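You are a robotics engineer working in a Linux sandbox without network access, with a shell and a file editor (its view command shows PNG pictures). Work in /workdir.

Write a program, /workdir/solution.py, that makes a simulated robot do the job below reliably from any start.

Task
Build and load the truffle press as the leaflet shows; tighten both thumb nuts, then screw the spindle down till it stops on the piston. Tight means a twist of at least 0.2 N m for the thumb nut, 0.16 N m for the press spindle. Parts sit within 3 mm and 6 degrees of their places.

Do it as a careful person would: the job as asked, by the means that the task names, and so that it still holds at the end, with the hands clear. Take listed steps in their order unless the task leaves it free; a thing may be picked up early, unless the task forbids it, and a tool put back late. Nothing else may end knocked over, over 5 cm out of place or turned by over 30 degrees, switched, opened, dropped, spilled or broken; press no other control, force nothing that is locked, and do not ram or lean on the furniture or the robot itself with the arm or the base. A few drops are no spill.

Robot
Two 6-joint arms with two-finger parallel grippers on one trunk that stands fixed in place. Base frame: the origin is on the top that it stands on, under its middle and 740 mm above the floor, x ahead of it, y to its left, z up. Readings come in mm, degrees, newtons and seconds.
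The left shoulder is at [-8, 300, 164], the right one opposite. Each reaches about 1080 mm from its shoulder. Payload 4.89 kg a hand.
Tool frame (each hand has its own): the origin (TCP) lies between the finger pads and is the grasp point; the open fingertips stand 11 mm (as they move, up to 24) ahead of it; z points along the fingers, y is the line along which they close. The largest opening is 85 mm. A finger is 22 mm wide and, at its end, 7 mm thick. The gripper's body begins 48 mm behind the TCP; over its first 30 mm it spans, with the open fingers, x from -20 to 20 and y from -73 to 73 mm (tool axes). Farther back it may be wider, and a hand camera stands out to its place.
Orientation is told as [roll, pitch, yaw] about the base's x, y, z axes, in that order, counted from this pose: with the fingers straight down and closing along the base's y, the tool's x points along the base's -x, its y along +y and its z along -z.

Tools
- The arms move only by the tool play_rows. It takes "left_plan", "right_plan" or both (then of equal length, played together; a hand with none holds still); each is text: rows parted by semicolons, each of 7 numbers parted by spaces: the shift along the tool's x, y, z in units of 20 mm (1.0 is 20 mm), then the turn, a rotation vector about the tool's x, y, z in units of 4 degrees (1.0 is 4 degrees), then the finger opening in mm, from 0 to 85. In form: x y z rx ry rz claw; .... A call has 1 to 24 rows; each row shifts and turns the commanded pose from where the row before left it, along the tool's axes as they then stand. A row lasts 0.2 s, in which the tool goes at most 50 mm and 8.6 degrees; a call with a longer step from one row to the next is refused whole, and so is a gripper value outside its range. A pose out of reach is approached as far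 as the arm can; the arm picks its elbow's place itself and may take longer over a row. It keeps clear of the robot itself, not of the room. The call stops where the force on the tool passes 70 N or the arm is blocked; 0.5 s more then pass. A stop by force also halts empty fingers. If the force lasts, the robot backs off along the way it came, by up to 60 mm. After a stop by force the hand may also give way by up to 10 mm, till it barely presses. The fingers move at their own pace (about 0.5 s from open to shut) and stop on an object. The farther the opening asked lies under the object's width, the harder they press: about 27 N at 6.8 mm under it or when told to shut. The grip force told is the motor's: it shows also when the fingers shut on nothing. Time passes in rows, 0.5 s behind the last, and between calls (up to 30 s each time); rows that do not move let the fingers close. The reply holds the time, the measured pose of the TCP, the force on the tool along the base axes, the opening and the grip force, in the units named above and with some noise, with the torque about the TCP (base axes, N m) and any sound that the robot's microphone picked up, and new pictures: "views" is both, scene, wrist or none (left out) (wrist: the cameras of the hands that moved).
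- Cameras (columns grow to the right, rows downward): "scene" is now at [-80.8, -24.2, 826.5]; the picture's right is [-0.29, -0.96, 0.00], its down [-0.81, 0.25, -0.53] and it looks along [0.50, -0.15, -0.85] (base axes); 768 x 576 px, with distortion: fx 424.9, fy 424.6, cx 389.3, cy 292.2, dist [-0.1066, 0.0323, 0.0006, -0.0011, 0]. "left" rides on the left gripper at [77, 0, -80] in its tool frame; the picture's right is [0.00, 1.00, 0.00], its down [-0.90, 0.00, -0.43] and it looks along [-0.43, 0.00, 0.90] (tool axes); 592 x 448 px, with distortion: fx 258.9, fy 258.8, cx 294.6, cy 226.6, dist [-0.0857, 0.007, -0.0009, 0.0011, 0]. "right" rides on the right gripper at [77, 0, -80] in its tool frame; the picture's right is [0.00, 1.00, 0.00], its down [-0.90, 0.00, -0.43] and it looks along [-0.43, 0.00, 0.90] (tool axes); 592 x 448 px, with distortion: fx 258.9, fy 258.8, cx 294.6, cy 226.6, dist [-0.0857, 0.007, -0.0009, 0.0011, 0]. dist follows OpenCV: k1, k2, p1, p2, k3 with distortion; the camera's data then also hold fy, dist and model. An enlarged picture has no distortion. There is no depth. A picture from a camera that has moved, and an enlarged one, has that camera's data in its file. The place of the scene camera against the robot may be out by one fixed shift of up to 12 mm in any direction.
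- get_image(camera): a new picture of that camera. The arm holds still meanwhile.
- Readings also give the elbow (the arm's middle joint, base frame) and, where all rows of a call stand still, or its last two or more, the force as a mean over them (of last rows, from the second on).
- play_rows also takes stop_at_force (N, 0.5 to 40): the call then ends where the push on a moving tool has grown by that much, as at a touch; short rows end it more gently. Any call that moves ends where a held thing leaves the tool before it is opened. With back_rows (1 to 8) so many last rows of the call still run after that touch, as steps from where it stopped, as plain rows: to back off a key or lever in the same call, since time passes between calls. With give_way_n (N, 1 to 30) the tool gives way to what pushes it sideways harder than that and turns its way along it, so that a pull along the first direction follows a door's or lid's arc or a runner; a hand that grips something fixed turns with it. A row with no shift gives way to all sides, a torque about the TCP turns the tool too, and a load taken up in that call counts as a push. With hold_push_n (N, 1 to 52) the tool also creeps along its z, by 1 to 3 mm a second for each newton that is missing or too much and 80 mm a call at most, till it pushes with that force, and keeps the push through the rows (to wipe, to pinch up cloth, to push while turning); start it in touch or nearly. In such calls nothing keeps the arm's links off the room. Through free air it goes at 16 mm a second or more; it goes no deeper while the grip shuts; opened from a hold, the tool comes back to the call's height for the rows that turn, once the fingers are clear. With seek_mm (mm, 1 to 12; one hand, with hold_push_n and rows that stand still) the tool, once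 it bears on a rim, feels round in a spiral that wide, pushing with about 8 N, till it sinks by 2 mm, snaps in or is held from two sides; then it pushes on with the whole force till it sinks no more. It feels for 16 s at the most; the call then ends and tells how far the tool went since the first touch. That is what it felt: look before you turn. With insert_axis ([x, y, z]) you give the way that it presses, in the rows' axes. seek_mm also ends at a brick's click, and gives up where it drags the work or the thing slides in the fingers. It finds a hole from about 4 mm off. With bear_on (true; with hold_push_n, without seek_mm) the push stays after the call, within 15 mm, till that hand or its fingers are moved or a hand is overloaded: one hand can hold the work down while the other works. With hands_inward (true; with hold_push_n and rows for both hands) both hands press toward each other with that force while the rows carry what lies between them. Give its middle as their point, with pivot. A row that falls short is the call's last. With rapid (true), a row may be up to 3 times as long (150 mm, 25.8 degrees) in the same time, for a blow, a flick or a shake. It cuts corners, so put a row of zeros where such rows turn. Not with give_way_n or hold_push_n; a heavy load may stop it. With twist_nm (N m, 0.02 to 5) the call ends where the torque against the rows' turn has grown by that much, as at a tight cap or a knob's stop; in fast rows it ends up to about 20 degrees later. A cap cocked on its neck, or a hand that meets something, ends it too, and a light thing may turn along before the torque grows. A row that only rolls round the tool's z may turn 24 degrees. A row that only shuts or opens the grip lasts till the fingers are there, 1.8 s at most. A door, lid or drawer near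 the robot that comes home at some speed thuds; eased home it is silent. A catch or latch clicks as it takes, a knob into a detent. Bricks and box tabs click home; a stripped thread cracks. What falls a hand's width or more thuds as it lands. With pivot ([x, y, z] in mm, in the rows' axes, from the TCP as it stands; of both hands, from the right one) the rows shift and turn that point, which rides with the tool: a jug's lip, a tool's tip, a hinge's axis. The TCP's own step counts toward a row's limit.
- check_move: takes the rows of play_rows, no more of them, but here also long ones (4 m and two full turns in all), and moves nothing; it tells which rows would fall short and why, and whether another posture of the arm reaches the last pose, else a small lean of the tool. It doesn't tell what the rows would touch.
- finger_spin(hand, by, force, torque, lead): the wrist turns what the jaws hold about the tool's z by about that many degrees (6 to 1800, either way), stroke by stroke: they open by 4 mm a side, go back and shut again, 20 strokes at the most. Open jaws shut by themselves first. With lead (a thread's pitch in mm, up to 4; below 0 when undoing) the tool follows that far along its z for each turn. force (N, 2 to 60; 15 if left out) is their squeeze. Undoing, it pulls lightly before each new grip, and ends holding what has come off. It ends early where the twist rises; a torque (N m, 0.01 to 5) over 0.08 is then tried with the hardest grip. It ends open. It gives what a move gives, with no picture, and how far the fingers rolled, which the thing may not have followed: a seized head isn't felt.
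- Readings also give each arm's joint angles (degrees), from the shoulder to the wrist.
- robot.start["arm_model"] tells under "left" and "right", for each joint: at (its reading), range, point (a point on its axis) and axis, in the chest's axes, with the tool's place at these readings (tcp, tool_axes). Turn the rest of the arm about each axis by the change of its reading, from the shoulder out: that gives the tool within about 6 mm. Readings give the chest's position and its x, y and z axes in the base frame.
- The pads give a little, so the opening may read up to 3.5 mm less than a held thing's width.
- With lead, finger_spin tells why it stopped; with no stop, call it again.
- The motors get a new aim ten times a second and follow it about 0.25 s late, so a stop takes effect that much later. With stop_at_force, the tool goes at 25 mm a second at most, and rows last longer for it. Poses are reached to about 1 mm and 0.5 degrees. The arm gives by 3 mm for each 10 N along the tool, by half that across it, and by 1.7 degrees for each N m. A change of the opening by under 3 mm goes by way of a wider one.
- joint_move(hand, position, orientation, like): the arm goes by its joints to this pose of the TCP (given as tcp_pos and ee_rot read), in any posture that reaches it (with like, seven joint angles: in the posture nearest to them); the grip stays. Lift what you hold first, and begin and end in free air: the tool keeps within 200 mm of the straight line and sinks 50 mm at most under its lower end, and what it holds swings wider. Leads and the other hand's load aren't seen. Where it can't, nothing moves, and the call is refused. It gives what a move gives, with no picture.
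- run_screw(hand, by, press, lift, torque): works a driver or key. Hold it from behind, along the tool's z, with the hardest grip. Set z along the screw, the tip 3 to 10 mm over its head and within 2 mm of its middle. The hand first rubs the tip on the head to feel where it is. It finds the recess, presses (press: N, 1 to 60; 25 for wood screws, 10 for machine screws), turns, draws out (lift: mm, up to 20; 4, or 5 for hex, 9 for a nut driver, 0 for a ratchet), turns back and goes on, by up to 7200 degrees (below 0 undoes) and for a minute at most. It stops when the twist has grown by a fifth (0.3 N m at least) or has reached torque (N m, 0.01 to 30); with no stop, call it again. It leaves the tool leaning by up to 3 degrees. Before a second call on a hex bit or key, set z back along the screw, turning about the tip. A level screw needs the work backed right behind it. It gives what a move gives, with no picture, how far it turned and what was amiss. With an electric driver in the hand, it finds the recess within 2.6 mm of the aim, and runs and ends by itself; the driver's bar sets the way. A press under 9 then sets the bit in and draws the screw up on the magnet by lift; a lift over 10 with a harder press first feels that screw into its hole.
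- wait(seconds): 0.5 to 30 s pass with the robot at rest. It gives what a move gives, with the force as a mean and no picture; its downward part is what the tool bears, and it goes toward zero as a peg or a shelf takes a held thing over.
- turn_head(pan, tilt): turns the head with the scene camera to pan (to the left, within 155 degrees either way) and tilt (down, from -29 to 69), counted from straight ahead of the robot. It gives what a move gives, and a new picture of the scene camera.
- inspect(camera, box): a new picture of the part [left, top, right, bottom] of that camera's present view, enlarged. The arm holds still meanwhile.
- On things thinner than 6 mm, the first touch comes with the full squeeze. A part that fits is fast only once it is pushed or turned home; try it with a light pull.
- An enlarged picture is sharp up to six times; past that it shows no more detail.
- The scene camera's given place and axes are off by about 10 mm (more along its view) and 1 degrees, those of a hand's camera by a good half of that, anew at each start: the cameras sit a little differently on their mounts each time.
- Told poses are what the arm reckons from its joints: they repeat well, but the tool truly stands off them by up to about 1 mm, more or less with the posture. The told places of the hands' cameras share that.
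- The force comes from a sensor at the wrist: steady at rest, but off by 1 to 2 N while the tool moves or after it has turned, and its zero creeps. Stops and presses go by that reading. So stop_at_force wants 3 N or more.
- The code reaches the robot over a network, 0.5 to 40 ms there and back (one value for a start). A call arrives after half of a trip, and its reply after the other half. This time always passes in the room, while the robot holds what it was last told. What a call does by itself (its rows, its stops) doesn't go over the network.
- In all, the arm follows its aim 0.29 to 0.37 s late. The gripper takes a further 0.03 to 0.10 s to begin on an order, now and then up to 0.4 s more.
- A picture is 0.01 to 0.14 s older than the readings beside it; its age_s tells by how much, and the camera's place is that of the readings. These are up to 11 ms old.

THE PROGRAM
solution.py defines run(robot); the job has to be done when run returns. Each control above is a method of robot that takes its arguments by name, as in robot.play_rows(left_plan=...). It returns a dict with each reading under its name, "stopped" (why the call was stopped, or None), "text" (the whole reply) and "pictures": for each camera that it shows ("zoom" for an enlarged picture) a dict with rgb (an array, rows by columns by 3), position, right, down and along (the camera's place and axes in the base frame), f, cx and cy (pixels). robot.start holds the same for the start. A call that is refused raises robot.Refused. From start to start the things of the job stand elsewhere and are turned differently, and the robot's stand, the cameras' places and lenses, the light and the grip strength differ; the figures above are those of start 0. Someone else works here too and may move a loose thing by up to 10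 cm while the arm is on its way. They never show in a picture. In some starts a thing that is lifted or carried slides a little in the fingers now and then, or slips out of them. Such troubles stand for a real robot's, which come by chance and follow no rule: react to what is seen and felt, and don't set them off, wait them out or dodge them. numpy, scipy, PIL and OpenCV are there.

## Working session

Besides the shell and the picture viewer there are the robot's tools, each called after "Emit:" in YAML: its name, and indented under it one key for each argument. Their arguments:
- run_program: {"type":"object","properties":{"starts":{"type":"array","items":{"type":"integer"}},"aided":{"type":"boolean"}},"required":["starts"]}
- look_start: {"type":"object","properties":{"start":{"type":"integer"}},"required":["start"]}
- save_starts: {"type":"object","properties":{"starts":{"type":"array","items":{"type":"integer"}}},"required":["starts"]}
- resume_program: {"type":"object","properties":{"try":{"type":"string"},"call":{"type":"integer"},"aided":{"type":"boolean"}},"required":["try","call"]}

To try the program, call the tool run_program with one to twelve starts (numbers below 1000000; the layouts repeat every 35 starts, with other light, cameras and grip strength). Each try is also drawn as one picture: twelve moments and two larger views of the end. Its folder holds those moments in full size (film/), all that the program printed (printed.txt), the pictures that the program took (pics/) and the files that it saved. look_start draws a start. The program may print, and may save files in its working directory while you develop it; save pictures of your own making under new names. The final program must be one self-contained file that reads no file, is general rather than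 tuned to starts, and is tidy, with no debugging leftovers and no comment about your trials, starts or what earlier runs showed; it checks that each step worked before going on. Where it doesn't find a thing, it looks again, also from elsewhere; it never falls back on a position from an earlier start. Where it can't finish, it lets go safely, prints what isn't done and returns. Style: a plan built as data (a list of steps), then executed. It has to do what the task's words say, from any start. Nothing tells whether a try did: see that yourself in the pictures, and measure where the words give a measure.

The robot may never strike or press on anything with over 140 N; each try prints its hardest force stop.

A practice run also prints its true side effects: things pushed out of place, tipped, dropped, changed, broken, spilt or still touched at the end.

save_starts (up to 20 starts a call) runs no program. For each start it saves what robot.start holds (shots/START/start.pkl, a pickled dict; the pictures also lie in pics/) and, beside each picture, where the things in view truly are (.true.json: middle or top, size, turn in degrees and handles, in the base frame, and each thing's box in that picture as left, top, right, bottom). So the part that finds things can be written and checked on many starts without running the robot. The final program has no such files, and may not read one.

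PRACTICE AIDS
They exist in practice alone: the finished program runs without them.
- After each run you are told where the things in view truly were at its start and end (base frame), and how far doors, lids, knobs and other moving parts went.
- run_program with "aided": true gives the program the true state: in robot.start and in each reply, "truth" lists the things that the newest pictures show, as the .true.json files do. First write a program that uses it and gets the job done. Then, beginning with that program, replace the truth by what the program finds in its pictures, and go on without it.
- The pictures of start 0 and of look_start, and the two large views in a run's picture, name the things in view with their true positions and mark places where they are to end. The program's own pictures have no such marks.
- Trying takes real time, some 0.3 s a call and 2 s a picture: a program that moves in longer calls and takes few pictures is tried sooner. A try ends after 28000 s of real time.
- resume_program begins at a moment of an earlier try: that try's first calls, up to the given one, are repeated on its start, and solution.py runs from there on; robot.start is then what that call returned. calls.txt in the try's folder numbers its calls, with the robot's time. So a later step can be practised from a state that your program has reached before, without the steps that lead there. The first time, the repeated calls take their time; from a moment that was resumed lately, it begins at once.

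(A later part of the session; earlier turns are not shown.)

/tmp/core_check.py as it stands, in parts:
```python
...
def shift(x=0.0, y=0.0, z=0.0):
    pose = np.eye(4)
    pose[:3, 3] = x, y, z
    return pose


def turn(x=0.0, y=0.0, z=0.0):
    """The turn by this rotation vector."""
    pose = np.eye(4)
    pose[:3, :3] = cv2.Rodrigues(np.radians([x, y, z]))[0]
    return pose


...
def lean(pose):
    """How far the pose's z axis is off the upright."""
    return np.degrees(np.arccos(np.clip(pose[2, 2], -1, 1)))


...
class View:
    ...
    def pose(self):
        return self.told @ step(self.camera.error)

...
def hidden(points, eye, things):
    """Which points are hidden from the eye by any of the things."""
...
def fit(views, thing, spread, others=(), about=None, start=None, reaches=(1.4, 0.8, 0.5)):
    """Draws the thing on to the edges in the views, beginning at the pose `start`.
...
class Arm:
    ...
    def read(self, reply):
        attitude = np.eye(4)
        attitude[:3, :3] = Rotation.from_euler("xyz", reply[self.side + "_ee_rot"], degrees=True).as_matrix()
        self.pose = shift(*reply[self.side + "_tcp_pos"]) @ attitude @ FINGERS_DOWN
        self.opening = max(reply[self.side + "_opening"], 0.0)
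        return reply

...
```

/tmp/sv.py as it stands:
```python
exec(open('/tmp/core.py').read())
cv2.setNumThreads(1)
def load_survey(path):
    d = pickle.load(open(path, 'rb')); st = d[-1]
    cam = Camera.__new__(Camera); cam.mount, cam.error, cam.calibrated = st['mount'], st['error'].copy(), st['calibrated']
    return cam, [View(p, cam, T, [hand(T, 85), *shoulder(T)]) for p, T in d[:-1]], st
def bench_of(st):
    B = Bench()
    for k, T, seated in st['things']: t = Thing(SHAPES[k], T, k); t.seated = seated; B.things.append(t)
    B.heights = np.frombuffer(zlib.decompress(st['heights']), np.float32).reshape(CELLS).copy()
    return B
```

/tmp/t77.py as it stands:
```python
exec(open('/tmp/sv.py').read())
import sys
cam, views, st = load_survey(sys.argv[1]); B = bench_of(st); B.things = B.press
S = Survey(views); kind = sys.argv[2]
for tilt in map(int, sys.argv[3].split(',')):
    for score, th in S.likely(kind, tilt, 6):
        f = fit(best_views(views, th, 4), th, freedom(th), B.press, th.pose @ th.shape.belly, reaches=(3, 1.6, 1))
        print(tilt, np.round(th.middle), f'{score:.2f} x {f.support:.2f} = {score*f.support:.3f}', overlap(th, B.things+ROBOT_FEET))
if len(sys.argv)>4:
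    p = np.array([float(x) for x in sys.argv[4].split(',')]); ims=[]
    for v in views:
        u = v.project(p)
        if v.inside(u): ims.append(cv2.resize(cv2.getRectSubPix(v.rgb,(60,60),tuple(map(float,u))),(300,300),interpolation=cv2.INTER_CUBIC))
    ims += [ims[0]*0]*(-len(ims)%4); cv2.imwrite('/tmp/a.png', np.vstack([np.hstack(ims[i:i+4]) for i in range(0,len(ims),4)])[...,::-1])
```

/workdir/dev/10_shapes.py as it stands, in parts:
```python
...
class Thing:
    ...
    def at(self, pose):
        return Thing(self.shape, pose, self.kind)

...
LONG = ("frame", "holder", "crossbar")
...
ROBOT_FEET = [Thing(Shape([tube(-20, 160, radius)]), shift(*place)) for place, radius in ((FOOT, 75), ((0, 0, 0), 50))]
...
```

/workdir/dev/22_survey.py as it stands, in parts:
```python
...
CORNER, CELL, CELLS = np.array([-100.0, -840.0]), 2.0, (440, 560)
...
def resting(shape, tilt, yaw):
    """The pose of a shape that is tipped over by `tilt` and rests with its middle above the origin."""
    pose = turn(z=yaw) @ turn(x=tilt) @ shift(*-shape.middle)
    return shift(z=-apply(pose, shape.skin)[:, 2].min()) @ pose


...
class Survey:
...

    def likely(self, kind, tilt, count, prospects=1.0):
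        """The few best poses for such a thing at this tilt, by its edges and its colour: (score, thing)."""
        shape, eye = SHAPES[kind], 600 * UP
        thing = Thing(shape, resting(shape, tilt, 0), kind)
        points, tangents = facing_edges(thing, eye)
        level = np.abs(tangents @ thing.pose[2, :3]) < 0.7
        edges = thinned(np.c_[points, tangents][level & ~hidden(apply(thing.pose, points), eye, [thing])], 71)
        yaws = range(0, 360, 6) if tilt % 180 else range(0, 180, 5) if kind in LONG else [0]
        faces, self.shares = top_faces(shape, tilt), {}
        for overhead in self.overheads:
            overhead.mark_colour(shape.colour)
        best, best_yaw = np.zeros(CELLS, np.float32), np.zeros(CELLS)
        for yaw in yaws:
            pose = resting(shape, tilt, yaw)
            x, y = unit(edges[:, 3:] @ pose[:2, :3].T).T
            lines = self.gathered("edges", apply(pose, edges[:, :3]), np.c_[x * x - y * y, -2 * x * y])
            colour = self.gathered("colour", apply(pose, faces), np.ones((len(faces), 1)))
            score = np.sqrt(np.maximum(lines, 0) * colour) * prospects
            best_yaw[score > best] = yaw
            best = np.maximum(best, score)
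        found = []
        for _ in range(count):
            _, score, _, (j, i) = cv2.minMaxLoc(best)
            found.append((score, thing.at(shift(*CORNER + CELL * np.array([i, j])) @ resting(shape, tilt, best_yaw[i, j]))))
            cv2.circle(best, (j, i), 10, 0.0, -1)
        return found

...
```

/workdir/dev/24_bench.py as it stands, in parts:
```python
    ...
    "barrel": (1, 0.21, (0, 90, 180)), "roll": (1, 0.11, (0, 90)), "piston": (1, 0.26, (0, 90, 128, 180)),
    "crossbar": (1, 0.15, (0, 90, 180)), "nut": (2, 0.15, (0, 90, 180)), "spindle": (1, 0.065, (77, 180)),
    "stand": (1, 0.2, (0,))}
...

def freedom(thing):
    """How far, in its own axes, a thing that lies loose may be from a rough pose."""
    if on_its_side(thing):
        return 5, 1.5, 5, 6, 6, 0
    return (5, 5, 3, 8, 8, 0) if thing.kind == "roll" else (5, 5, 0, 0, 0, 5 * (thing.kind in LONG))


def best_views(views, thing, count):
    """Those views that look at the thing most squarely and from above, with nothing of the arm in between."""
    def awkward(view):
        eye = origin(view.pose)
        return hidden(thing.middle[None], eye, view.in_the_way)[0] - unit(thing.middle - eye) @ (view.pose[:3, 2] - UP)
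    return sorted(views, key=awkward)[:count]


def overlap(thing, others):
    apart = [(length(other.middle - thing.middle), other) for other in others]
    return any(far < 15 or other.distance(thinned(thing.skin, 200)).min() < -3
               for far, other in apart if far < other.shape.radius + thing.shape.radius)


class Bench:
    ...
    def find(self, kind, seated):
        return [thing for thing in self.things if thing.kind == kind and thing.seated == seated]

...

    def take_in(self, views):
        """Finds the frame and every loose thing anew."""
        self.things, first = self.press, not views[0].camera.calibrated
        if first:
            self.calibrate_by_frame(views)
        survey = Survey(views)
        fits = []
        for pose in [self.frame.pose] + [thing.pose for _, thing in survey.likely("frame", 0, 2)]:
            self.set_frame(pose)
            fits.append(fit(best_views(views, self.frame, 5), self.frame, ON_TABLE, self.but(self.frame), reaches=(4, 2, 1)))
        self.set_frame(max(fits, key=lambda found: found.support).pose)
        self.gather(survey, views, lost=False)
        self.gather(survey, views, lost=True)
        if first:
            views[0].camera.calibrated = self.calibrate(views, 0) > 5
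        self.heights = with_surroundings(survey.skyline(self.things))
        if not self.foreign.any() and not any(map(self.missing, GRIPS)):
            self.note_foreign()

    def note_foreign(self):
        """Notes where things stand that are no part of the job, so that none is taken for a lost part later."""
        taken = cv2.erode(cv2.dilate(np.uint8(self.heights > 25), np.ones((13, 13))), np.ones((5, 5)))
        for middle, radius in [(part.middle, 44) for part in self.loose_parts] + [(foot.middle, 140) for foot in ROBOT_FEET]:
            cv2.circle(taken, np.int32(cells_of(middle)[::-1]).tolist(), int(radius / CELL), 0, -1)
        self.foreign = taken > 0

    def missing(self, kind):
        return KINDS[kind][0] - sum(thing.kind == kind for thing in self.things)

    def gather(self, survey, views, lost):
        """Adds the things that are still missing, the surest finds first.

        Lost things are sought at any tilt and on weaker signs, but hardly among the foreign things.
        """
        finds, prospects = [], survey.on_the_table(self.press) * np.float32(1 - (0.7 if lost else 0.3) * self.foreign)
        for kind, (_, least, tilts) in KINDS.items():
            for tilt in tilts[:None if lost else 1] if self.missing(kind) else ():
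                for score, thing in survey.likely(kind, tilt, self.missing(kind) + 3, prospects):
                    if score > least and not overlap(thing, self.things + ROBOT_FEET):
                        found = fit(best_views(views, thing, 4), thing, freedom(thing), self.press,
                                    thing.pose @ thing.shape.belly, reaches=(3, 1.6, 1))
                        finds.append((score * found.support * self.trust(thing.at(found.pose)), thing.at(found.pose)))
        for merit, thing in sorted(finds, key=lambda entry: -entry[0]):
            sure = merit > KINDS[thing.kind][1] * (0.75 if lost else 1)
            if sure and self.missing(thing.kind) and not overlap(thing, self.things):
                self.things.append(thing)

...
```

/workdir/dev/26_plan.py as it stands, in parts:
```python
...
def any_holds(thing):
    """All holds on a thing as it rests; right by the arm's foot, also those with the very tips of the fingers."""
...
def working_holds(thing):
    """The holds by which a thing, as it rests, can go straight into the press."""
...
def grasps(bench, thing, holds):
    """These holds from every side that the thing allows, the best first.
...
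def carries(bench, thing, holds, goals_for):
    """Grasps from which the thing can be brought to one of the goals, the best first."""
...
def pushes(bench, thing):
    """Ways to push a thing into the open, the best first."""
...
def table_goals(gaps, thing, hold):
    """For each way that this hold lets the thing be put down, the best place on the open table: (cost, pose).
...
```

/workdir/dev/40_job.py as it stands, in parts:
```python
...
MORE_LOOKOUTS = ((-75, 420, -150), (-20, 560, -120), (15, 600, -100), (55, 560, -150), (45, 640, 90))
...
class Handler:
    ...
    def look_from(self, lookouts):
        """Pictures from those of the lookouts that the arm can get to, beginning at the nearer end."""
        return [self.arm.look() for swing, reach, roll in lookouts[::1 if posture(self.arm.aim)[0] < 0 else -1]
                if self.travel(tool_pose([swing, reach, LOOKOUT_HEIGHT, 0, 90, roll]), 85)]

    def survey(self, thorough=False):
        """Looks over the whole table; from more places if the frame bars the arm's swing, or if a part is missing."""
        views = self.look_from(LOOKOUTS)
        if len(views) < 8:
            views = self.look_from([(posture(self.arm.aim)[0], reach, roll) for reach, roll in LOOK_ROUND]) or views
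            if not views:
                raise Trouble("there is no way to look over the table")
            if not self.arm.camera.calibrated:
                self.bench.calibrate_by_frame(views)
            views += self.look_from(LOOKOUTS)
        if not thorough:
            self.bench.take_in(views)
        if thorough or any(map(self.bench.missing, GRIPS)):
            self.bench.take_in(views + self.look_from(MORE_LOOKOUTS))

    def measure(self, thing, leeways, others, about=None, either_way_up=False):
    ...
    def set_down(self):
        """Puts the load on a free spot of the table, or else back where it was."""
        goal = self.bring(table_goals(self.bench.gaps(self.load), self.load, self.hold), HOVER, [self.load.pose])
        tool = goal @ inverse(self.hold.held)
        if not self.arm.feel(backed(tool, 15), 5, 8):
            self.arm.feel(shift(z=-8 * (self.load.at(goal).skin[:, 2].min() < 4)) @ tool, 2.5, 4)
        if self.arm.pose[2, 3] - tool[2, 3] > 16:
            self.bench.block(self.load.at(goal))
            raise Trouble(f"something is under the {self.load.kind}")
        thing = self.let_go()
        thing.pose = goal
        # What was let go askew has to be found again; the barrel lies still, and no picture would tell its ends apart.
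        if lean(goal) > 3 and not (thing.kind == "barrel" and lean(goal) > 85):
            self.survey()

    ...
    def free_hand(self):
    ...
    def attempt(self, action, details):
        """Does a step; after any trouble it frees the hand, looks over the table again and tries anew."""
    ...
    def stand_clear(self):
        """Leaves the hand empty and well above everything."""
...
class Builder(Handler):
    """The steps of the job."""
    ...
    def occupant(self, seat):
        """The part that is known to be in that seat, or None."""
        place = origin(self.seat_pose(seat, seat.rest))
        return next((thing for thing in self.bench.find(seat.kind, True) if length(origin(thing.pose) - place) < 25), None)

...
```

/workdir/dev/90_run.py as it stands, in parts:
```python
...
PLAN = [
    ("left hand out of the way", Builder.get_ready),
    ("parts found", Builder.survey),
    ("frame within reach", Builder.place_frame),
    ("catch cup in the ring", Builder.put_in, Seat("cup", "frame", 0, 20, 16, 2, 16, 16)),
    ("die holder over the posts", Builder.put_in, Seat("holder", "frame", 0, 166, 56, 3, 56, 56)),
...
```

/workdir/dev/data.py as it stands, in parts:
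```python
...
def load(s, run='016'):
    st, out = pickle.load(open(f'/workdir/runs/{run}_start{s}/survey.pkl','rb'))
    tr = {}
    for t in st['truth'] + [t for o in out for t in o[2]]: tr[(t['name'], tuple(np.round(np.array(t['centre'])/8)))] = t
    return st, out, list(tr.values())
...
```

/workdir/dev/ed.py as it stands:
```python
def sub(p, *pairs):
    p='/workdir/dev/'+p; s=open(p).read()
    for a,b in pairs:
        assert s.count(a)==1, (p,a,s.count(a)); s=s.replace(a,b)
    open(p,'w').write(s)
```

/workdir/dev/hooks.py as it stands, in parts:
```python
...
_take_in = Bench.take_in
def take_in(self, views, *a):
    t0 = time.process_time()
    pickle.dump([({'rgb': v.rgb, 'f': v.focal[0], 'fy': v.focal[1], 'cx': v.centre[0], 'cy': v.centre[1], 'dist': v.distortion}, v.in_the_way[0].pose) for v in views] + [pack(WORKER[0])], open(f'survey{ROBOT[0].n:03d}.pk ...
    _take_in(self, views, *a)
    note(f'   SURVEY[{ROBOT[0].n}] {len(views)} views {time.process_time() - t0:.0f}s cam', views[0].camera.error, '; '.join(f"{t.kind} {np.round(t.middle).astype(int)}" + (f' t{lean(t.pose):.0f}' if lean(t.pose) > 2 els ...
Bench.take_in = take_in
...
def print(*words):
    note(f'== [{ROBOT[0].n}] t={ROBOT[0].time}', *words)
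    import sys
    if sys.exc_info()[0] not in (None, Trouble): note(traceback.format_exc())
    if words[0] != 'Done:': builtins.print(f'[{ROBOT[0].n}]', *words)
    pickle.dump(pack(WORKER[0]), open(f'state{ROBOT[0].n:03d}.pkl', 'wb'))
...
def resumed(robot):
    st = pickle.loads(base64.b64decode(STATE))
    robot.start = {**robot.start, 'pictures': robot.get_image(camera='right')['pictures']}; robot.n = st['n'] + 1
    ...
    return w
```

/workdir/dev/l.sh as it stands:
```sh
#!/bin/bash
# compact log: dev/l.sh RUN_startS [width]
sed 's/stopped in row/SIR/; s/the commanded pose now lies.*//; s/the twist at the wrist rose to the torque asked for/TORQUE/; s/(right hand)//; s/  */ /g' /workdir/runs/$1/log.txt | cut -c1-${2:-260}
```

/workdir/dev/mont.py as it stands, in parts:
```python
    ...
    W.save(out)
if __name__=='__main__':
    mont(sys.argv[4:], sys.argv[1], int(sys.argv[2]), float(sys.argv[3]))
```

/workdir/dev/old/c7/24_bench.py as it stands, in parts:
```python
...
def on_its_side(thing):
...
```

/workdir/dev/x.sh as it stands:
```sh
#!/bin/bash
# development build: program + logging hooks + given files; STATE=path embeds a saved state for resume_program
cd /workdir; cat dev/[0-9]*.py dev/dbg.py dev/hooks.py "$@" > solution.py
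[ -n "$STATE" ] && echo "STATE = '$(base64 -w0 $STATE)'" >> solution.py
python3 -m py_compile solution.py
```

View /tmp/a.png

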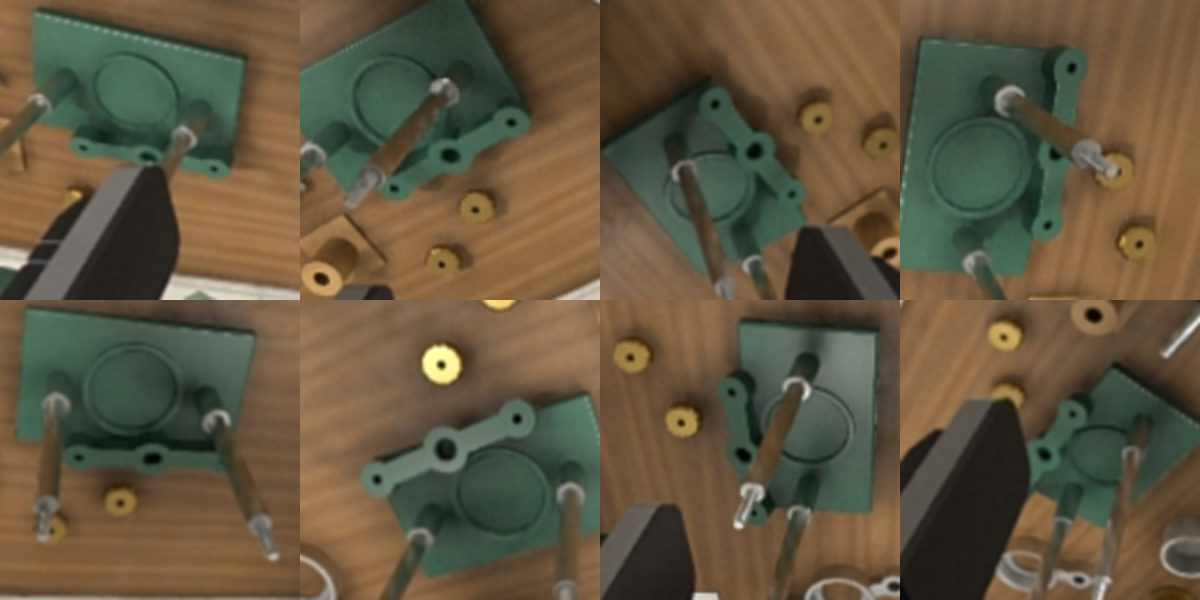

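```bash
cd /workdir; cat > /tmp/p4.py <<'E'
exec(open('/workdir/dev/ed.py').read())
sub('22_survey.py', ('''    def likely(self, kind, tilt, count, prospects=1.0):
        """The few best poses for such a thing at this tilt, by its edges and its colour: (score, thing)."""
''','''    def likely(self, kind, tilt, count, prospects=1.0, level=0):
        """The few best poses for such a thing at this tilt and level, by its edges and its colour: (score, thing)."""
'''), ('''            pose = resting(shape, tilt, yaw)
            x, y''','''            pose = shift(z=level) @ resting(shape, tilt, yaw)
            x, y'''), ('''            found.append((score, thing.at(shift(*CORNER + CELL * np.array([i, j])) @ resting(shape, tilt, best_yaw[i, j]))))
''','''            place = shift(*CORNER + CELL * np.array([i, j]), level)
            found.append((score, thing.at(place @ resting(shape, tilt, best_yaw[i, j]))))
'''))
sub('24_bench.py', ('''def freedom(thing):
    """How far, in its own axes, a thing that lies loose may be from a rough pose."""
    if on_its_side(thing):
        return 5, 1.5, 5, 6, 6, 0
    return (5, 5, 3, 8, 8, 0) if thing.kind == "roll" else (5, 5, 0, 0, 0, 5 * (thing.kind in LONG))
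''','''def freedom(thing, raised):
    """How far, in its own axes, a thing that lies loose, on the table or raised from it, may be from a rough pose."""
    yaw = 5 * (thing.kind in LONG)
    if raised:
        return 5, 5, 6, 10, 10, yaw
    if on_its_side(thing):
        return 5, 1.5, 5, 6, 6, 0
    return (5, 5, 3, 8, 8, 0) if thing.kind == "roll" else (5, 5, 0, 0, 0, yaw)
'''), ('''    def take_in(self, views):
        """Finds the frame and every loose thing anew."""
''','''    def take_in(self, views, thorough):
        """Finds the frame and every loose thing anew; if thorough, also what has come to lie on something."""
'''), ('''        self.gather(survey, views, lost=True)
''','''        self.gather(survey, views, lost=True)
        if thorough:
            self.gather(survey, views, lost=True, levels=(8, 16))
'''), ('''    def gather(self, survey, views, lost):''','''    def gather(self, survey, views, lost, levels=(0,)):'''),
('''            for tilt in tilts[:None if lost else 1] if self.missing(kind) else ():
                for score, thing in survey.likely(kind, tilt, self.missing(kind) + 3, prospects):
                    if score > least and not overlap(thing, self.things + ROBOT_FEET):
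                        found = fit(best_views(views, thing, 4), thing, freedom(thing), self.press,
''','''            for tilt, level in itertools.product(tilts[:None if lost else 1], levels if self.missing(kind) else ()):
                for score, thing in survey.likely(kind, tilt, self.missing(kind) + 3, prospects, level):
                    if score > least and not overlap(thing, ROBOT_FEET + ([] if level else self.things)):
                        found = fit(best_views(views, thing, 4), thing, freedom(thing, level), self.press,
'''))
sub('40_job.py', ('''        """Looks over the whole table; from more places if the frame bars the arm's swing, or if a part is missing."""
''','''        """Looks over the whole table; from more places if told to, if a part is missing or if the frame bars the swing."""
'''), ('''            self.bench.take_in(views)
''','''            self.bench.take_in(views, thorough=False)
'''), ('''            self.bench.take_in(views + self.look_from(MORE_LOOKOUTS))
''','''            self.bench.take_in(views + self.look_from(MORE_LOOKOUTS), thorough=True)
'''))
E
python3 /tmp/p4.py; sed -i 's/def take_in(self, views, \*a):/def take_in(self, views, *a, **k):/; s/_take_in(self, views, \*a)$/_take_in(self, views, *a, **k)/' dev/hooks.py; sed -i 's/freedom(th)/freedom(th, 0)/' /tmp/t77.py
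cat > /tmp/t98.py <<'E'
exec(open('/tmp/sv.py').read())
import sys
def redo(run, n, first):
    cam, views, st = load_survey(f'runs/{run}/survey{n:03d}.pkl'); B = bench_of(st)
    B0 = bench_of(pickle.load(open(f'runs/{run}/state{first:03d}.pkl','rb'))); B0.note_foreign(); B.foreign=B0.foreign
    t0=time.time(); B.take_in(views, True)
    print(run, n, f'{time.time()-t0:.0f}s', '; '.join(f"{t.kind} {np.round(t.middle).astype(int)}" + (f' t{lean(t.pose):.0f}' if lean(t.pose) > 2 else '') for t in B.things if not t.seated))
    return B
if __name__=='__main__':
  for run,n,first,kind in (('033_start42',763,53,'crossbar'),('037_start33',202,37,'barrel'),('033_start42',359,53,'barrel'),('033_start53',545,34,'piston'),('033_start47',723,53,'piston')):
    try: B=redo(run,n,first)
    except FileNotFoundError as e: print(e); continue
    for th in B.find(kind,False):
        gaps=B.gaps(th)
        W=grasps(B,th,working_holds(th)); C=carries(B, th, any_holds(th), lambda hold: table_goals(gaps, th, hold)); t0=time.time(); P=pushes(B,th)
        print('   working', [round(g.cost) for g in W[:3]], 'carries', [round(g.cost) for g in C[:3]], 'pushes', [(round(p.cost), p.by[:2].round()) for p in P[:3]], f'{time.time()-t0:.0f}s')
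E
python3 /tmp/t98.py
```

```text
Traceback (most recent call last):
  File "/tmp/t98.py", line 11, in <module>
    try: B=redo(run,n,first)
           ~~~~^^^^^^^^^^^^^
  File "/tmp/t98.py", line 6, in redo
    t0=time.time(); B.take_in(views, True)
                    ~~~~~~~~~^^^^^^^^^^^^^
  File "/workdir/dev/24_bench.py", line 85, in take_in
    for pose in [self.frame.pose] + [thing.pose for _, thing in survey.likely("frame", 0, 2)]:
                                                                ~~~~~~~~~~~~~^^^^^^^^^^^^^^^
  File "/workdir/dev/22_survey.py", line 149, in likely
    pose = shift(z=level) @ resting(shape, tilt, yaw)
           ~~~~~^^^^^^^^^
  File "/workdir/dev/00_head.py", line 31, in shift
    pose[:3, 3] = x, y, z
    ~~~~^^^^^^^
ValueError: setting an array element with a sequence. The requested array would exceed the maximum number of dimension of 1.
```

```bash
cd /workdir; python3 - <<'E'
exec(open('/workdir/dev/ed.py').read())
sub('22_survey.py', ('        level = np.abs(tangents @ thing.pose[2, :3]) < 0.7','        flat = np.abs(tangents @ thing.pose[2, :3]) < 0.7'), ('[level & ~hidden(','[flat & ~hidden('))
E
python3 /tmp/t98.py
```

```text
033_start42 763 35s piston [200 111  12]; stand [ 462 -375   20]; holder [371 -60   9]; cup [ 260 -189   13]; die [221 -89   8]; roll [271 -11  30]; nut [ 478 -245    8]; nut [ 506 -299    8]; spindle [ 396 -401   17] t77; barrel [537  46  25] t91; crossbar [ 427 -226   25] t13
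   working [1, 1, 1] carries [3, 3, 3] pushes [(34, array([97., 26.])), (35, array([97., 26.])), (36, array([97., 26.]))] 5s
037_start33 202 18s piston [ 534 -226   12]; stand [ 460 -425   20]; crossbar [ 471 -509    7]; nut [ 440 -345    8]; roll [551 -21  31] t6; nut [ 188 -496    8]; spindle [ 542 -334   17] t78; barrel [ 168 -380   25] t90
   working [] carries [] pushes [(13, array([ 71., -71.])), (13, array([ 87., -50.])), (14, array([ 71., -71.]))] 7s
033_start42 359 16s stand [ 462 -375   20]; piston [ 101 -225   12]; holder [371 -59   9]; cup [ 260 -189   13]; die [221 -89   8]; crossbar [ 525 -147    7]; roll [ 247 -293   29]; nut [ 507 -299    8]; nut [ 478 -245    8]; spindle [ 397 -401   17] t77; barrel [537  45  28] t92
   working [] carries [13, 15, 10] pushes [(16, array([48., 13.])), (20, array([48., 13.])), (22, array([48., 13.]))] 6s
033_start53 545 28s stand [ 460 -425   20]; holder [340 -71   9]; die [ 201 -151    8]; crossbar [ 356 -478    7]; roll [ 381 -200   29]; cup [ 340 -311   13]; barrel [220 -30  40]; nut [ 284 -195    8]; nut [ 313 -144    8]; spindle [ 522 -486   16] t78; piston [213 141  12] t180
   working [] carries [22, 23, 23] pushes [(7, array([-71.,  71.])), (11, array([-87.,  50.])), (12, array([-71.,  71.]))] 11s
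033_start47 723 32s stand [ 461 -625   20]; holder [ 170 -139    9]; roll [ 341 -290   29] t3; crossbar [ 260 -640    7]; cup [521 -99  13]; barrel [ 425 -260   40]; nut [ 337 -575    8]; nut [ 550 -598    8]; die [ 530 -196    8]; spindle [ 505 -468   17] t76
```

```bash
cd /workdir; sed -n '112,116p' runs/037_start33/calls.txt | cut -c1-150; cat > dev/e30.py <<'E'
def work(robot):
    w = resumed(robot)
    first = next(i for i, (name, action, *d) in enumerate(PLAN) if action is Builder.put_in and not w.occupant(d[0]))
    w.free_hand(); w.survey()
    name, action, *details = PLAN[first]
    w.attempt(action, details); print('Done:', name)
    w.stand_clear()
E
STATE=runs/037_start33/state114.pkl dev/x.sh dev/e30.py
```

```text
112 206.8 s play_rows
113 207.1 s check_move
114 210.6 s play_rows
115 210.6 s check_move
116 213.2 s play_rows
```

Emit:
resume_program:
  try: "037_start33"
  call: 114

```text
start 33: the program ran to its end; ended at 973 s after 401 calls; force stops 0; side effects: none; picture: runs/038_start33/film.png
truly, at the start (base frame, mm): press frame middle [417.0, -213.0, 95.0], turned 103.0 degrees; catch cup middle [352.0, -63.0, 13.0], turned 39.0 degrees; die holder middle [133.0, -96.0, 9.0], turned -160.0 degrees; brass die middle [279.0, -167.0, 8.0], turned -136.0 degrees; press barrel middle [344.0, -415.0, 40.0], turned 74.0 degrees; chilled paste roll middle [551.0, -23.0, 32.0], turned -63.0 degrees; press piston middle [534.0, -226.0, 12.0], turned -82.0 degrees; press crossbar middle [471.0, -508.0, 7.0], turned -178.0 degrees; thumb nut middle [440.0, -345.0, 8.0], turned 119.0 degrees; thumb nut middle [187.0, -496.0, 8.0], turned 177.0 degrees; press spindle middle [541.0, -334.0, 16.0], turned 5.0 degrees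; fountain auger middle [450.0, 35.0, 88.0], turned -90.0 degrees; auger holder middle [450.0, 35.0, 30.0], turned -90.0 degrees; gift box lid middle [430.0, -735.0, 30.0], turned -90.0 degrees; fountain tower middle [428.0, 135.0, 70.0], turned -90.0 degrees; medium fountain tier middle [325.0, 45.0, 15.0], turned -90.0 degrees
truly, at the end (base frame, mm): press frame middle [417.0, -213.0, 95.0], turned 103.0 degrees; catch cup middle [417.0, -212.0, 29.0], turned 113.0 degrees; die holder middle [417.0, -213.0, 65.0], turned -76.0 degrees; brass die middle [417.0, -214.0, 68.0], turned 99.0 degrees; press barrel middle [417.0, -213.0, 104.0], turned 112.0 degrees; chilled paste roll middle [551.0, -23.0, 32.0], turned -63.0 degrees; press piston middle [534.0, -226.0, 12.0], turned -82.0 degrees; press crossbar middle [471.0, -508.0, 7.0], turned -178.0 degrees; thumb nut middle [440.0, -345.0, 8.0], turned 119.0 degrees; thumb nut middle [187.0, -496.0, 8.0], turned 177.0 degrees; press spindle middle [541.0, -334.0, 16.0], turned 5.0 degrees; fountain base middle [353.0, 270.0, 41.0], turned -90.0 degrees; fountain tower middle [428.0, 135.0, 70.0], turned -90.0 degrees; fountain auger middle [450.0, 35.0, 88.0], turned -90.0 degrees; leaflet middle [689.0, 270.0, 133.0], turned -90.0 degrees; leaflet middle [694.0, -255.0, 133.0], turned -90.0 degrees
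[177] Trouble: the barrel is not to be seen
[234] Trouble: the barrel is not to be seen
[388] Trouble: the hand can't get at the barrel
cpu 215 steps 1
```

```bash
cd /workdir; dev/l.sh 038_start33 175 | grep -v -E " (32|33)[0-9]\.[0-9]\] \[" | grep -v SURVEY | cut -c1-175 | head -90; grep SURVEY runs/038_start33/log.txt | sed 's/  */ /g' | grep -o -E "SURVEY\[[0-9]+\] [0-9]+ views|barrel \[[^]]*\]( t[0-9]+)?" | tr '\n' ' '
```

```text
 [117] 213.3 play_r10 [388.7 -347.2 360.1] [-0.1 0.4 43.0] F[-0.5 -0.7 -1.0] M[0.13 -0.11 -0.01] o0.0 g29.1 
 [169] 317.7 play_r23 [417.9 -213.6 193.0] [-0.1 0.0 103.0] F[-0.9 -0.1 -0.1] M[0.11 -0.22 -0.01] o72.3 g0.0 
 FIT[171] barrel s0.19 d[ 1.32 -1.25 2.01 0.76 0.7 0. ] at [ 418.35 -211.38 66.01 0.76 0.7 103.2 ] 
 FIT[171] barrel s0.37 d[ -0.36 -8.46 -13.94 -2.1 -9.38 0. ] at [ 425.75 -211.37 50.06 -2.12 -9.38 103.36] 
 [173] 322.1 play_r7 [404.8 -230.4 176.2] [-0.4 -9.6 93.3] F[-0.3 -1.2 0.3] M[0.22 -0.13 -0.01] o22.4 g0.1 
 [175] 323.3 play_r2 [404.8 -230.4 176.1] [-0.4 -9.6 93.3] F[-0.4 -1.2 -0.3] M[0.22 -0.14 -0.01] o0.0 g28.3 
 [176] 325.6 play_r8 {'stop_at_force': 4} [404.8 -230.4 159.5] [-0.4 -9.6 93.3] F[0.2 0.1 -0.1] M[-0.01 0.05 0.01] o0.0 g29.3 
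 [177] 327.5 play_r6 [404.8 -230.5 189.8] [-0.4 -9.6 93.3] F[0.8 0.1 -0.6] M[-0.02 0.13 0.03] o0.0 g28.8 
== [177] t=327.5 Trouble: the barrel is not to be seen
 [179] 330.1 play_r10 [404.5 -230.6 265.3] [-0.4 -9.6 93.3] F[-0.6 0.1 -0.2] M[0.02 -0.06 -0.02] o0.0 g29.0 
 [232] 438.6 play_r18 [416.7 -212.1 192.4] [0.1 -0.1 -76.9] F[2.1 2.1 -0.5] M[-0.41 0.44 0.03] o72.3 g0.0 
 FIT[234] barrel s0.23 d[2.66 0.74 1.93 0.31 0.82 0. ] at [ 416.02 -210.53 65.93 0.31 0.82 103.17] 
 FIT[234] barrel s0.30 d[ -5.15 6.15 -12.79 2.68 13.88 0. ] at [ 412.53 -219.37 51.21 2.73 13.87 103.5 ] 
== [234] t=438.6 Trouble: the barrel is not to be seen
 [236] 443.1 play_r10 [416.8 -212.3 266.9] [0.1 -0.1 -76.9] F[2.4 2.7 -0.8] M[-0.49 0.5 0.02] o72.3 g0.0 
 [290] 544.2 play_r13 [221.3 -447.3 113.1] [28.7 -44.7 87.5] F[2.0 -2.1 -0.4] M[0.21 0.23 0.06] o72.3 g0.1 
 [291] 546.5 play_r8 {'stop_at_force': 6} [220.7 -447.1 82.1] [28.7 -44.7 87.5] F[-0.5 -0.1 -0.6] M[0.04 0.01 -0.05] o72.3 g0.0 
 [292] check right hand would fall short: row 6, 7, 8, 9, 10, 11, 12, 13 (row 6: the arm would meet the robot's body; short by 6.0 mm and 0.0 degrees; no clear pos
 [294] 547.5 play_r2 [221.0 -447.1 121.8] [28.6 -44.6 87.6] F[0.4 0.6 -1.2] M[0.03 0.11 0.08] o72.3 g0.1 
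 [295] 549.4 play_r5 [221.0 -447.0 121.8] [28.6 -44.6 87.6] F[0.7 0.7 -0.9] M[0.0 0.11 0.1] o61.1 g0.0 
 [296] 551.9 play_r9 {'stop_at_force': 6} [220.7 -446.8 82.2] [28.8 -44.8 87.5] F[-0.6 0.3 1.0] M[-0.08 -0.11 -0.06] o61.1 g0.1 
 [297] check right hand would fall short: row 6, 7, 8, 9, 10, 11, 12, 13 (row 6: the arm would meet the robot's body; short by 4.0 mm and 0.0 degrees; no clear pos
 [299] 556.0 play_r2 [220.8 -446.9 121.7] [28.6 -44.6 87.6] F[0.0 -0.8 0.1] M[0.07 0.02 -0.06] o61.1 g0.0 
 [300] 558.2 play_r5 [220.8 -446.9 121.7] [28.6 -44.7 87.6] F[0.3 -1.1 -0.1] M[0.09 0.04 -0.08] o72.3 g0.0 
 [301] 560.7 play_r9 {'stop_at_force': 6} [220.9 -447.1 82.0] [28.6 -44.7 87.6] F[-0.2 1.1 0.3] M[-0.12 -0.05 0.06] o72.3 g0.1 
 [302] check right hand would fall short: row 6, 7, 8, 9, 10, 11, 12, 13 (row 6: the arm would meet the robot's body; short by 6.0 mm and 0.0 degrees; no clear pos
 [304] 561.8 play_r2 [220.7 -447.2 122.4] [28.5 -44.5 87.7] F[-0.6 0.3 0.3] M[-0.04 -0.07 -0.04] o72.3 g0.0 
 [305] 563.6 play_r5 [221.0 -446.4 122.3] [29.1 -44.8 87.2] F[-0.6 0.2 0.3] M[-0.04 -0.07 -0.02] o61.1 g0.0 
 [306] 566.3 play_r10 {'stop_at_force': 6} [221.6 -447.6 82.2] [28.7 -44.7 87.6] F[-0.6 0.5 -0.6] M[0.03 -0.01 -0.02] o61.1 g0.0 
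 [307] check right hand would fall short: row 6, 7, 8, 9, 10, 11, 12, 13 (row 6: the arm would meet the robot's body; short by 4.0 mm and 0.0 degrees; no clear pos
 [308] 568.0 play_r2 [221.6 -447.6 82.2] [28.7 -44.7 87.6] F[-0.8 0.6 -0.3] M[-0.01 -0.06 -0.03] o0.0 g29.1 
 [310] 579.3 play_r24 [145.9 -263.0 61.3] [0.0 60.0 70.0] F[-4.4 6.2 2.0] M[-0.12 -0.39 0.7] o0.0 g28.6 
 [311] 580.6 play_r3 [145.8 -263.0 61.5] [0.0 59.8 69.9] F[-4.4 6.0 1.6] M[-0.14 -0.39 0.68] o0.0 g28.8 
 FIT[313] barrel s0.78 d[-9.02 2.15 -1.28 3.04 1.32 -0. ] at [ 153.67 -341.52 25.76 91.67 0.01 20.35] 
 [314] 585.4 play_r17 {'stop_at_force': 5} [123.4 -324.0 24.1] [0.0 59.8 69.9] F[0.3 -0.2 -1.1] M[-0.12 0.09 0.0] o0.0 g29.4 
 [315] 590.5 play_r22 {'stop_at_force': 8} [209.9 -374.6 25.2] [0.0 59.8 69.9] F[-1.1 0.4 0.4] M[0.04 -0.04 0.05] o0.0 g28.5 
 [316] 593.2 play_r10 [231.8 -314.0 63.0] [0.0 59.8 69.9] F[-0.5 -0.5 1.4] M[0.17 -0.12 -0.02] o0.0 g29.0 
 [353] 668.4 play_r20 [268.7 -484.2 95.0] [-23.1 29.1 -95.1] F[3.9 0.0 0.6] M[-0.21 0.55 0.29] o72.0 g0.0 
 FIT[355] barrel s0.86 d[ 0.66 -0.27 1.71 -2.65 0.26 0. ] at [ 234.27 -392.76 24.59 88.4 -0. 6.5 ] 
 [357] 670.5 play_r2 [265.2 -475.8 85.4] [-22.5 26.5 -94.3] F[3.9 -0.7 0.6] M[-0.11 0.51 0.24] o72.0 g0.0 
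 [358] 674.3 play_r16 {'stop_at_force': 6} [244.4 -449.7 36.5] [-22.5 26.5 -94.3] F[-0.1 0.6 -0.4] M[-0.03 0.05 0.02] o72.0 g0.1 
 [359] 675.8 play_r2 [244.6 -450.0 36.7] [-22.7 26.4 -94.4] F[-1.0 1.2 3.1] M[0.01 0.01 -0.04] o49.1 g35.5 
 [360] 678.5 play_r10 [270.3 -482.5 98.2] [-22.5 26.3 -94.3] F[-0.1 1.1 -2.9] M[-0.11 0.06 0.04] o49.1 g35.7 
 [362] 684.8 play_r24 [216.8 -149.9 133.4] [0.3 -59.7 -70.5] F[-1.5 1.0 -1.5] M[0.08 -0.1 0.24] o49.1 g35.2 
 [363] 685.9 play_r2 [216.8 -149.9 133.2] [0.2 -59.7 -70.5] F[-1.2 1.4 -1.8] M[0.04 -0.09 0.19] o49.1 g36.1 
 [364] 689.3 play_r14 {'stop_at_force': 8} [216.7 -149.9 73.3] [0.1 -59.8 -69.9] F[0.4 0.2 -1.7] M[0.04 0.06 -0.03] o49.1 g35.8 
 [365] 691.5 play_r11 {'stop_at_force': 4} [216.5 -150.4 59.7] [0.0 -59.8 -69.8] F[0.0 0.6 -0.6] M[-0.1 -0.04 -0.05] o49.1 g35.7 SIR 8 : TOUCH; 
 [366] 692.8 play_r2 [216.5 -150.4 59.6] [0.0 -59.8 -69.8] F[0.1 -0.1 -0.3] M[-0.03 -0.01 -0.04] o60.8 g0.1 
 [367] 694.8 play_r7 [216.7 -150.4 104.6] [0.0 -59.8 -69.8] F[-0.7 -0.4 -0.4] M[-0.05 -0.07 0.07] o60.8 g0.2 
 [369] 696.6 play_r2 [216.5 -150.0 153.3] [0.1 -59.7 -69.9] F[0.2 -0.8 -0.3] M[0.01 -0.02 -0.01] o60.8 g0.1 
 [370] 701.9 play_r23 [219.9 -159.5 153.4] [-0.6 0.0 40.1] F[-1.7 -2.5 -0.6] M[0.39 -0.33 -0.11] o72.8 g0.0 
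 FIT[372] barrel s0.50 d[ 1.33 -1.45 0. 0. 0. -0. ] at [ 221.95 -160.26 0. 0. 0. 40. ] 
 FIT[372] barrel s0.62 d[ 3.3 -0.9 -7.37 0.11 0.2 -0. ] at [ 223.11 -158.57 -7.37 0.11 0.2 40. ] 
 FIT[372] barrel s0.95 d[-0.05 1.02 0. 0. -0. 0. ] at [ 220.62 -160.81 80. 180. 0. 40. ] 
 [374] 711.2 play_r21 [225.8 -166.6 109.6] [0.1 69.8 -50.1] F[0.4 -2.0 -0.2] M[0.03 0.04 -0.32] o72.8 g0.0 
 FIT[376] barrel s0.94 d[ 0.06 0.89 0. 0. -0. -0. ] at [ 221.24 -161.46 80. 180. 0. 40. ] 
 FIT[376] barrel s0.54 d[0.79 0.34 0. 0. 0. 0. ] at [ 221. -160.05 0. -0. 0. 40. ] 
 [378] 712.6 play_r2 [226.7 -167.1 109.8] [0.1 69.8 -50.1] F[1.1 -2.1 -0.7] M[0.06 0.13 -0.25] o72.8 g0.1 
 [379] 717.3 play_r20 {'stop_at_force': 6} [226.2 -166.9 34.6] [0.1 69.8 -50.1] F[-0.1 0.5 0.4] M[-0.07 -0.06 0.03] o72.8 g0.0 
 [380] 718.8 play_r2 [226.3 -167.1 34.7] [-0.3 69.9 -50.5] F[-0.5 0.3 0.0] M[-0.02 -0.01 -0.05] o48.9 g35.2 
 [382] 724.9 play_r24 [175.2 -162.4 127.6] [30.3 -21.3 112.7] F[-1.8 -2.9 -2.9] M[0.46 -0.26 -0.22] o48.9 g35.6 
 [383] 728.4 play_r14 [184.5 -139.6 107.7] [-0.1 -20.2 -169.9] F[-2.7 -2.5 -2.4] M[0.5 -0.49 -0.04] o48.9 g36.2 
 [384] 731.6 play_r13 {'stop_at_force': 8} [184.3 -140.0 48.4] [-0.1 -20.2 -169.9] F[0.2 -0.7 -1.6] M[0.11 0.01 -0.03] o48.9 g35.9 
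 [385] 733.9 play_r11 {'stop_at_force': 4} [183.2 -140.2 33.2] [-0.1 -20.2 -169.9] F[-0.3 0.9 -1.7] M[-0.13 -0.05 0.04] o48.9 g35.6 SIR 9 : TOUCH; 
 [386] 735.2 play_r2 [183.9 -139.5 33.0] [-0.1 -20.2 -169.9] F[0.1 0.8 0.4] M[-0.11 -0.01 0.01] o60.3 g0.1 
 [387] 737.2 play_r7 [184.0 -139.6 78.0] [-0.1 -20.2 -169.9] F[-0.2 1.1 0.4] M[-0.16 -0.05 0.02] o60.3 g0.1 
 [388] 740.4 play_r2 [184.0 -139.6 78.0] [-0.1 -20.2 -169.9] F[0.1 1.6 0.5] M[-0.23 -0.04 0.05] o0.0 g29.0 
== [388] t=740.4 Trouble: the hand can't get at the barrel
 [390] 743.8 play_r10 [183.7 -140.0 153.6] [-0.1 -20.2 -169.9] F[-0.8 1.0 0.6] M[-0.14 -0.13 0.03] o0.0 g29.3 
 [444] 851.3 play_r19 [189.2 -139.6 106.8] [0.1 -0.8 10.1] F[0.7 3.4 0.3] M[-0.54 0.18 0.01] o72.0 g0.0 
 FIT[446] barrel s0.66 d[-1.14 -2.66 -1.26 -0.7 0.07 -0. ] at [ 229.34 -131.29 22.57 90.11 0.01 -79.83] 
 [448] 853.6 play_r3 [190.2 -137.9 74.7] [-0.2 -0.2 10.1] F[0.8 3.5 -0.3] M[-0.57 0.2 0.0] o72.0 g0.1 
 [449] 856.9 play_r13 {'stop_at_force': 6} [190.8 -138.4 30.4] [-0.1 0.0 10.1] F[0.2 0.1 0.8] M[0.02 0.0 0.02] o72.0 g0.0 
 [450] 858.8 play_r2 [190.7 -138.4 30.3] [-0.1 0.0 10.1] F[0.0 0.8 1.0] M[-0.13 0.01 0.01] o48.9 g35.7 
 [452] 864.9 play_r23 [210.8 -152.7 123.2] [0.3 70.0 90.3] F[-3.8 2.1 0.0] M[0.27 -0.23 0.45] o48.9 g35.9 
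 [453] 868.1 play_r13 {'stop_at_force': 8} [211.3 -152.2 63.8] [0.3 70.0 90.3] F[-0.2 0.0 -2.8] M[-0.08 -0.02 0.02] o48.9 g35.8 
 [454] 870.7 play_r11 {'stop_at_force': 4} [211.2 -152.9 45.4] [0.2 70.1 90.3] F[0.2 -0.1 0.9] M[0.03 0.01 -0.01] o48.9 g36.5 SIR 10 : TOUCH; 
 [455] 872.0 play_r2 [211.2 -152.9 45.3] [0.2 70.1 90.3] F[0.5 0.3 0.3] M[0.04 0.04 -0.04] o60.3 g0.0 
 [456] 874.0 play_r7 [211.3 -152.7 90.1] [0.2 70.1 90.3] F[0.2 0.5 -0.9] M[-0.12 0.01 -0.03] o60.3 g0.1 
 [493] 937.2 play_r24 [211.2 -139.5 212.6] [0.0 0.0 0.1] F[3.9 -0.8 -0.7] M[0.0 0.61 0.07] o72.3 g0.0 
 [494] 938.9 play_r5 [211.5 -139.4 153.6] [0.0 0.0 0.1] F[4.6 -1.7 -0.8] M[0.13 0.72 0.07] o72.3 g0.1 
 FIT[496] barrel s0.99 d[ 0.3 -0.04 0. 0. 0. 0. ] at [ 211.43 -139.28 0. 0. 0. 0. ] 
 FIT[496] barrel s0.52 d[1.51 0.72 0. 0. 0. 0. ] at [ 212.64 -139.95 80. 180. 0. 0. ] 
 [498] 940.7 play_r4 [211.7 -139.3 108.1] [0.0 0.0 0.1] F[4.7 -2.2 -0.4] M[0.19 0.76 0.1] o72.3 g0.2 
 [499] 943.1 play_r9 {'stop_at_force': 6} [211.5 -139.2 78.1] [0.0 0.0 0.1] F[0.1 0.5 0.0] M[-0.04 0.0 0.0] o72.3 g0.0 
 [500] 945.1 play_r2 [211.5 -139.3 78.3] [-0.1 0.0 0.1] F[-0.2 0.3 -0.3] M[-0.11 0.02 0.0] o49.1 g35.7 
 [502] 951.0 play_r24 [417.3 -213.0 285.2] [0.1 0.0 123.1] F[-2.4 -0.6 -2.3] M[0.19 -0.45 -0.04] o48.9 g35.9 
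 [503] 952.5 play_r4 [417.2 -212.9 285.3] [0.1 0.0 123.1] F[-2.6 -0.9 -2.4] M[0.21 -0.47 -0.04] o48.9 g35.2 
 FIT[504] barrel inhand s0.91 d[ 0.53 0.48 10.2 -0.09 0.2 0. ] at [ 417. -213.98 196.75 0.19 0.2 123.1 ] 
 FIT[505] holder s0.96 d[-0.84 1.51 0. 0. 0. 0.3 ] at [ 416.12 -213.46 56. 0. 0. 103.61] 
SURVEY[151] 11 views SURVEY[167] 16 views SURVEY[214] 11 views SURVEY[230] 16 views SURVEY[287] 16 views barrel [ 176 -378 25] t89 SURVEY[351] 11 views barrel [ 238 -431 24] t91 SURVEY[442] 16 views barrel [ 189 -140 25] t91 SURVEY[491] 11 views barrel [ 211 -139 40] 
```

```bash
cd /workdir; python3 - <<'E'
exec(open('/workdir/dev/ed.py').read())
sub('40_job.py', ('''        thing.pose = goal
        # What was let go''','''        thing.pose = goal @ turn(z=180 * (goal[2, 1] < -0.9))
        # What was let go'''))
E
STATE=runs/037_start34/state298.pkl dev/x.sh dev/e30.py
```

```text
(no output)
```

Emit:
resume_program:
  try: "037_start34"
  call: 298

```text
start 34: the program ran to its end; ended at 738 s after 108 calls; force stops 0; side effects: none; picture: runs/039_start34/film.png
truly, at the start (base frame, mm): press frame middle [486.0, -265.0, 95.0], turned -4.0 degrees; die holder middle [382.0, -147.0, 9.0], turned -175.0 degrees; brass die middle [132.0, -162.0, 8.0], turned -50.0 degrees; press barrel middle [531.0, -440.0, 40.0], turned 171.0 degrees; chilled paste roll middle [210.0, -189.0, 29.0], turned -98.0 degrees; press piston middle [338.0, -62.0, 12.0], turned 7.0 degrees; press crossbar middle [383.0, -525.0, 7.0], turned 134.0 degrees; thumb nut middle [502.0, -360.0, 8.0], turned -137.0 degrees; thumb nut middle [306.0, -238.0, 8.0], turned 7.0 degrees; press spindle middle [332.0, -342.0, 16.0], turned -2.0 degrees; fountain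 auger middle [450.0, 35.0, 88.0], turned -90.0 degrees; auger holder middle [450.0, 35.0, 30.0], turned -90.0 degrees; small white board middle [523.0, -70.0, 2.0], turned -90.0 degrees; fountain tower middle [428.0, 135.0, 70.0], turned -90.0 degrees; medium fountain tier middle [325.0, 45.0, 15.0], turned -90.0 degrees; leaflet middle [687.0, -241.0, 133.0], turned -91.0 degrees
truly, at the end (base frame, mm): press frame middle [486.0, -265.0, 95.0], turned -4.0 degrees; catch cup middle [486.0, -265.0, 29.0], turned -40.0 degrees; die holder middle [486.0, -264.0, 65.0], turned -5.0 degrees; press barrel middle [487.0, -265.0, 104.0], turned 166.0 degrees; press piston middle [486.0, -265.0, 146.0], turned -146.0 degrees; press crossbar middle [487.0, -265.0, 173.0], turned -5.0 degrees; thumb nut middle [502.0, -360.0, 8.0], turned -137.0 degrees; thumb nut middle [306.0, -238.0, 8.0], turned 7.0 degrees; press spindle middle [359.0, -338.0, 16.0], turned -109.0 degrees; fountain base middle [353.0, 270.0, 41.0], turned -90.0 degrees; leaflet middle [687.0, -241.0, 133.0], turned -91.0 degrees; fountain tower middle [428.0, 135.0, 70.0], turned -90.0 degrees; leaflet middle [689.0, 270.0, 133.0], turned -90.0 degrees; spindle holder middle [460.0, -425.0, 20.0], turned -90.0 degrees; small fountain tier middle [265.0, 150.0, 13.0], turned -90.0 degrees; fountain auger middle [450.0, 35.0, 88.0], turned -90.0 degrees
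cpu 49 steps 1
```

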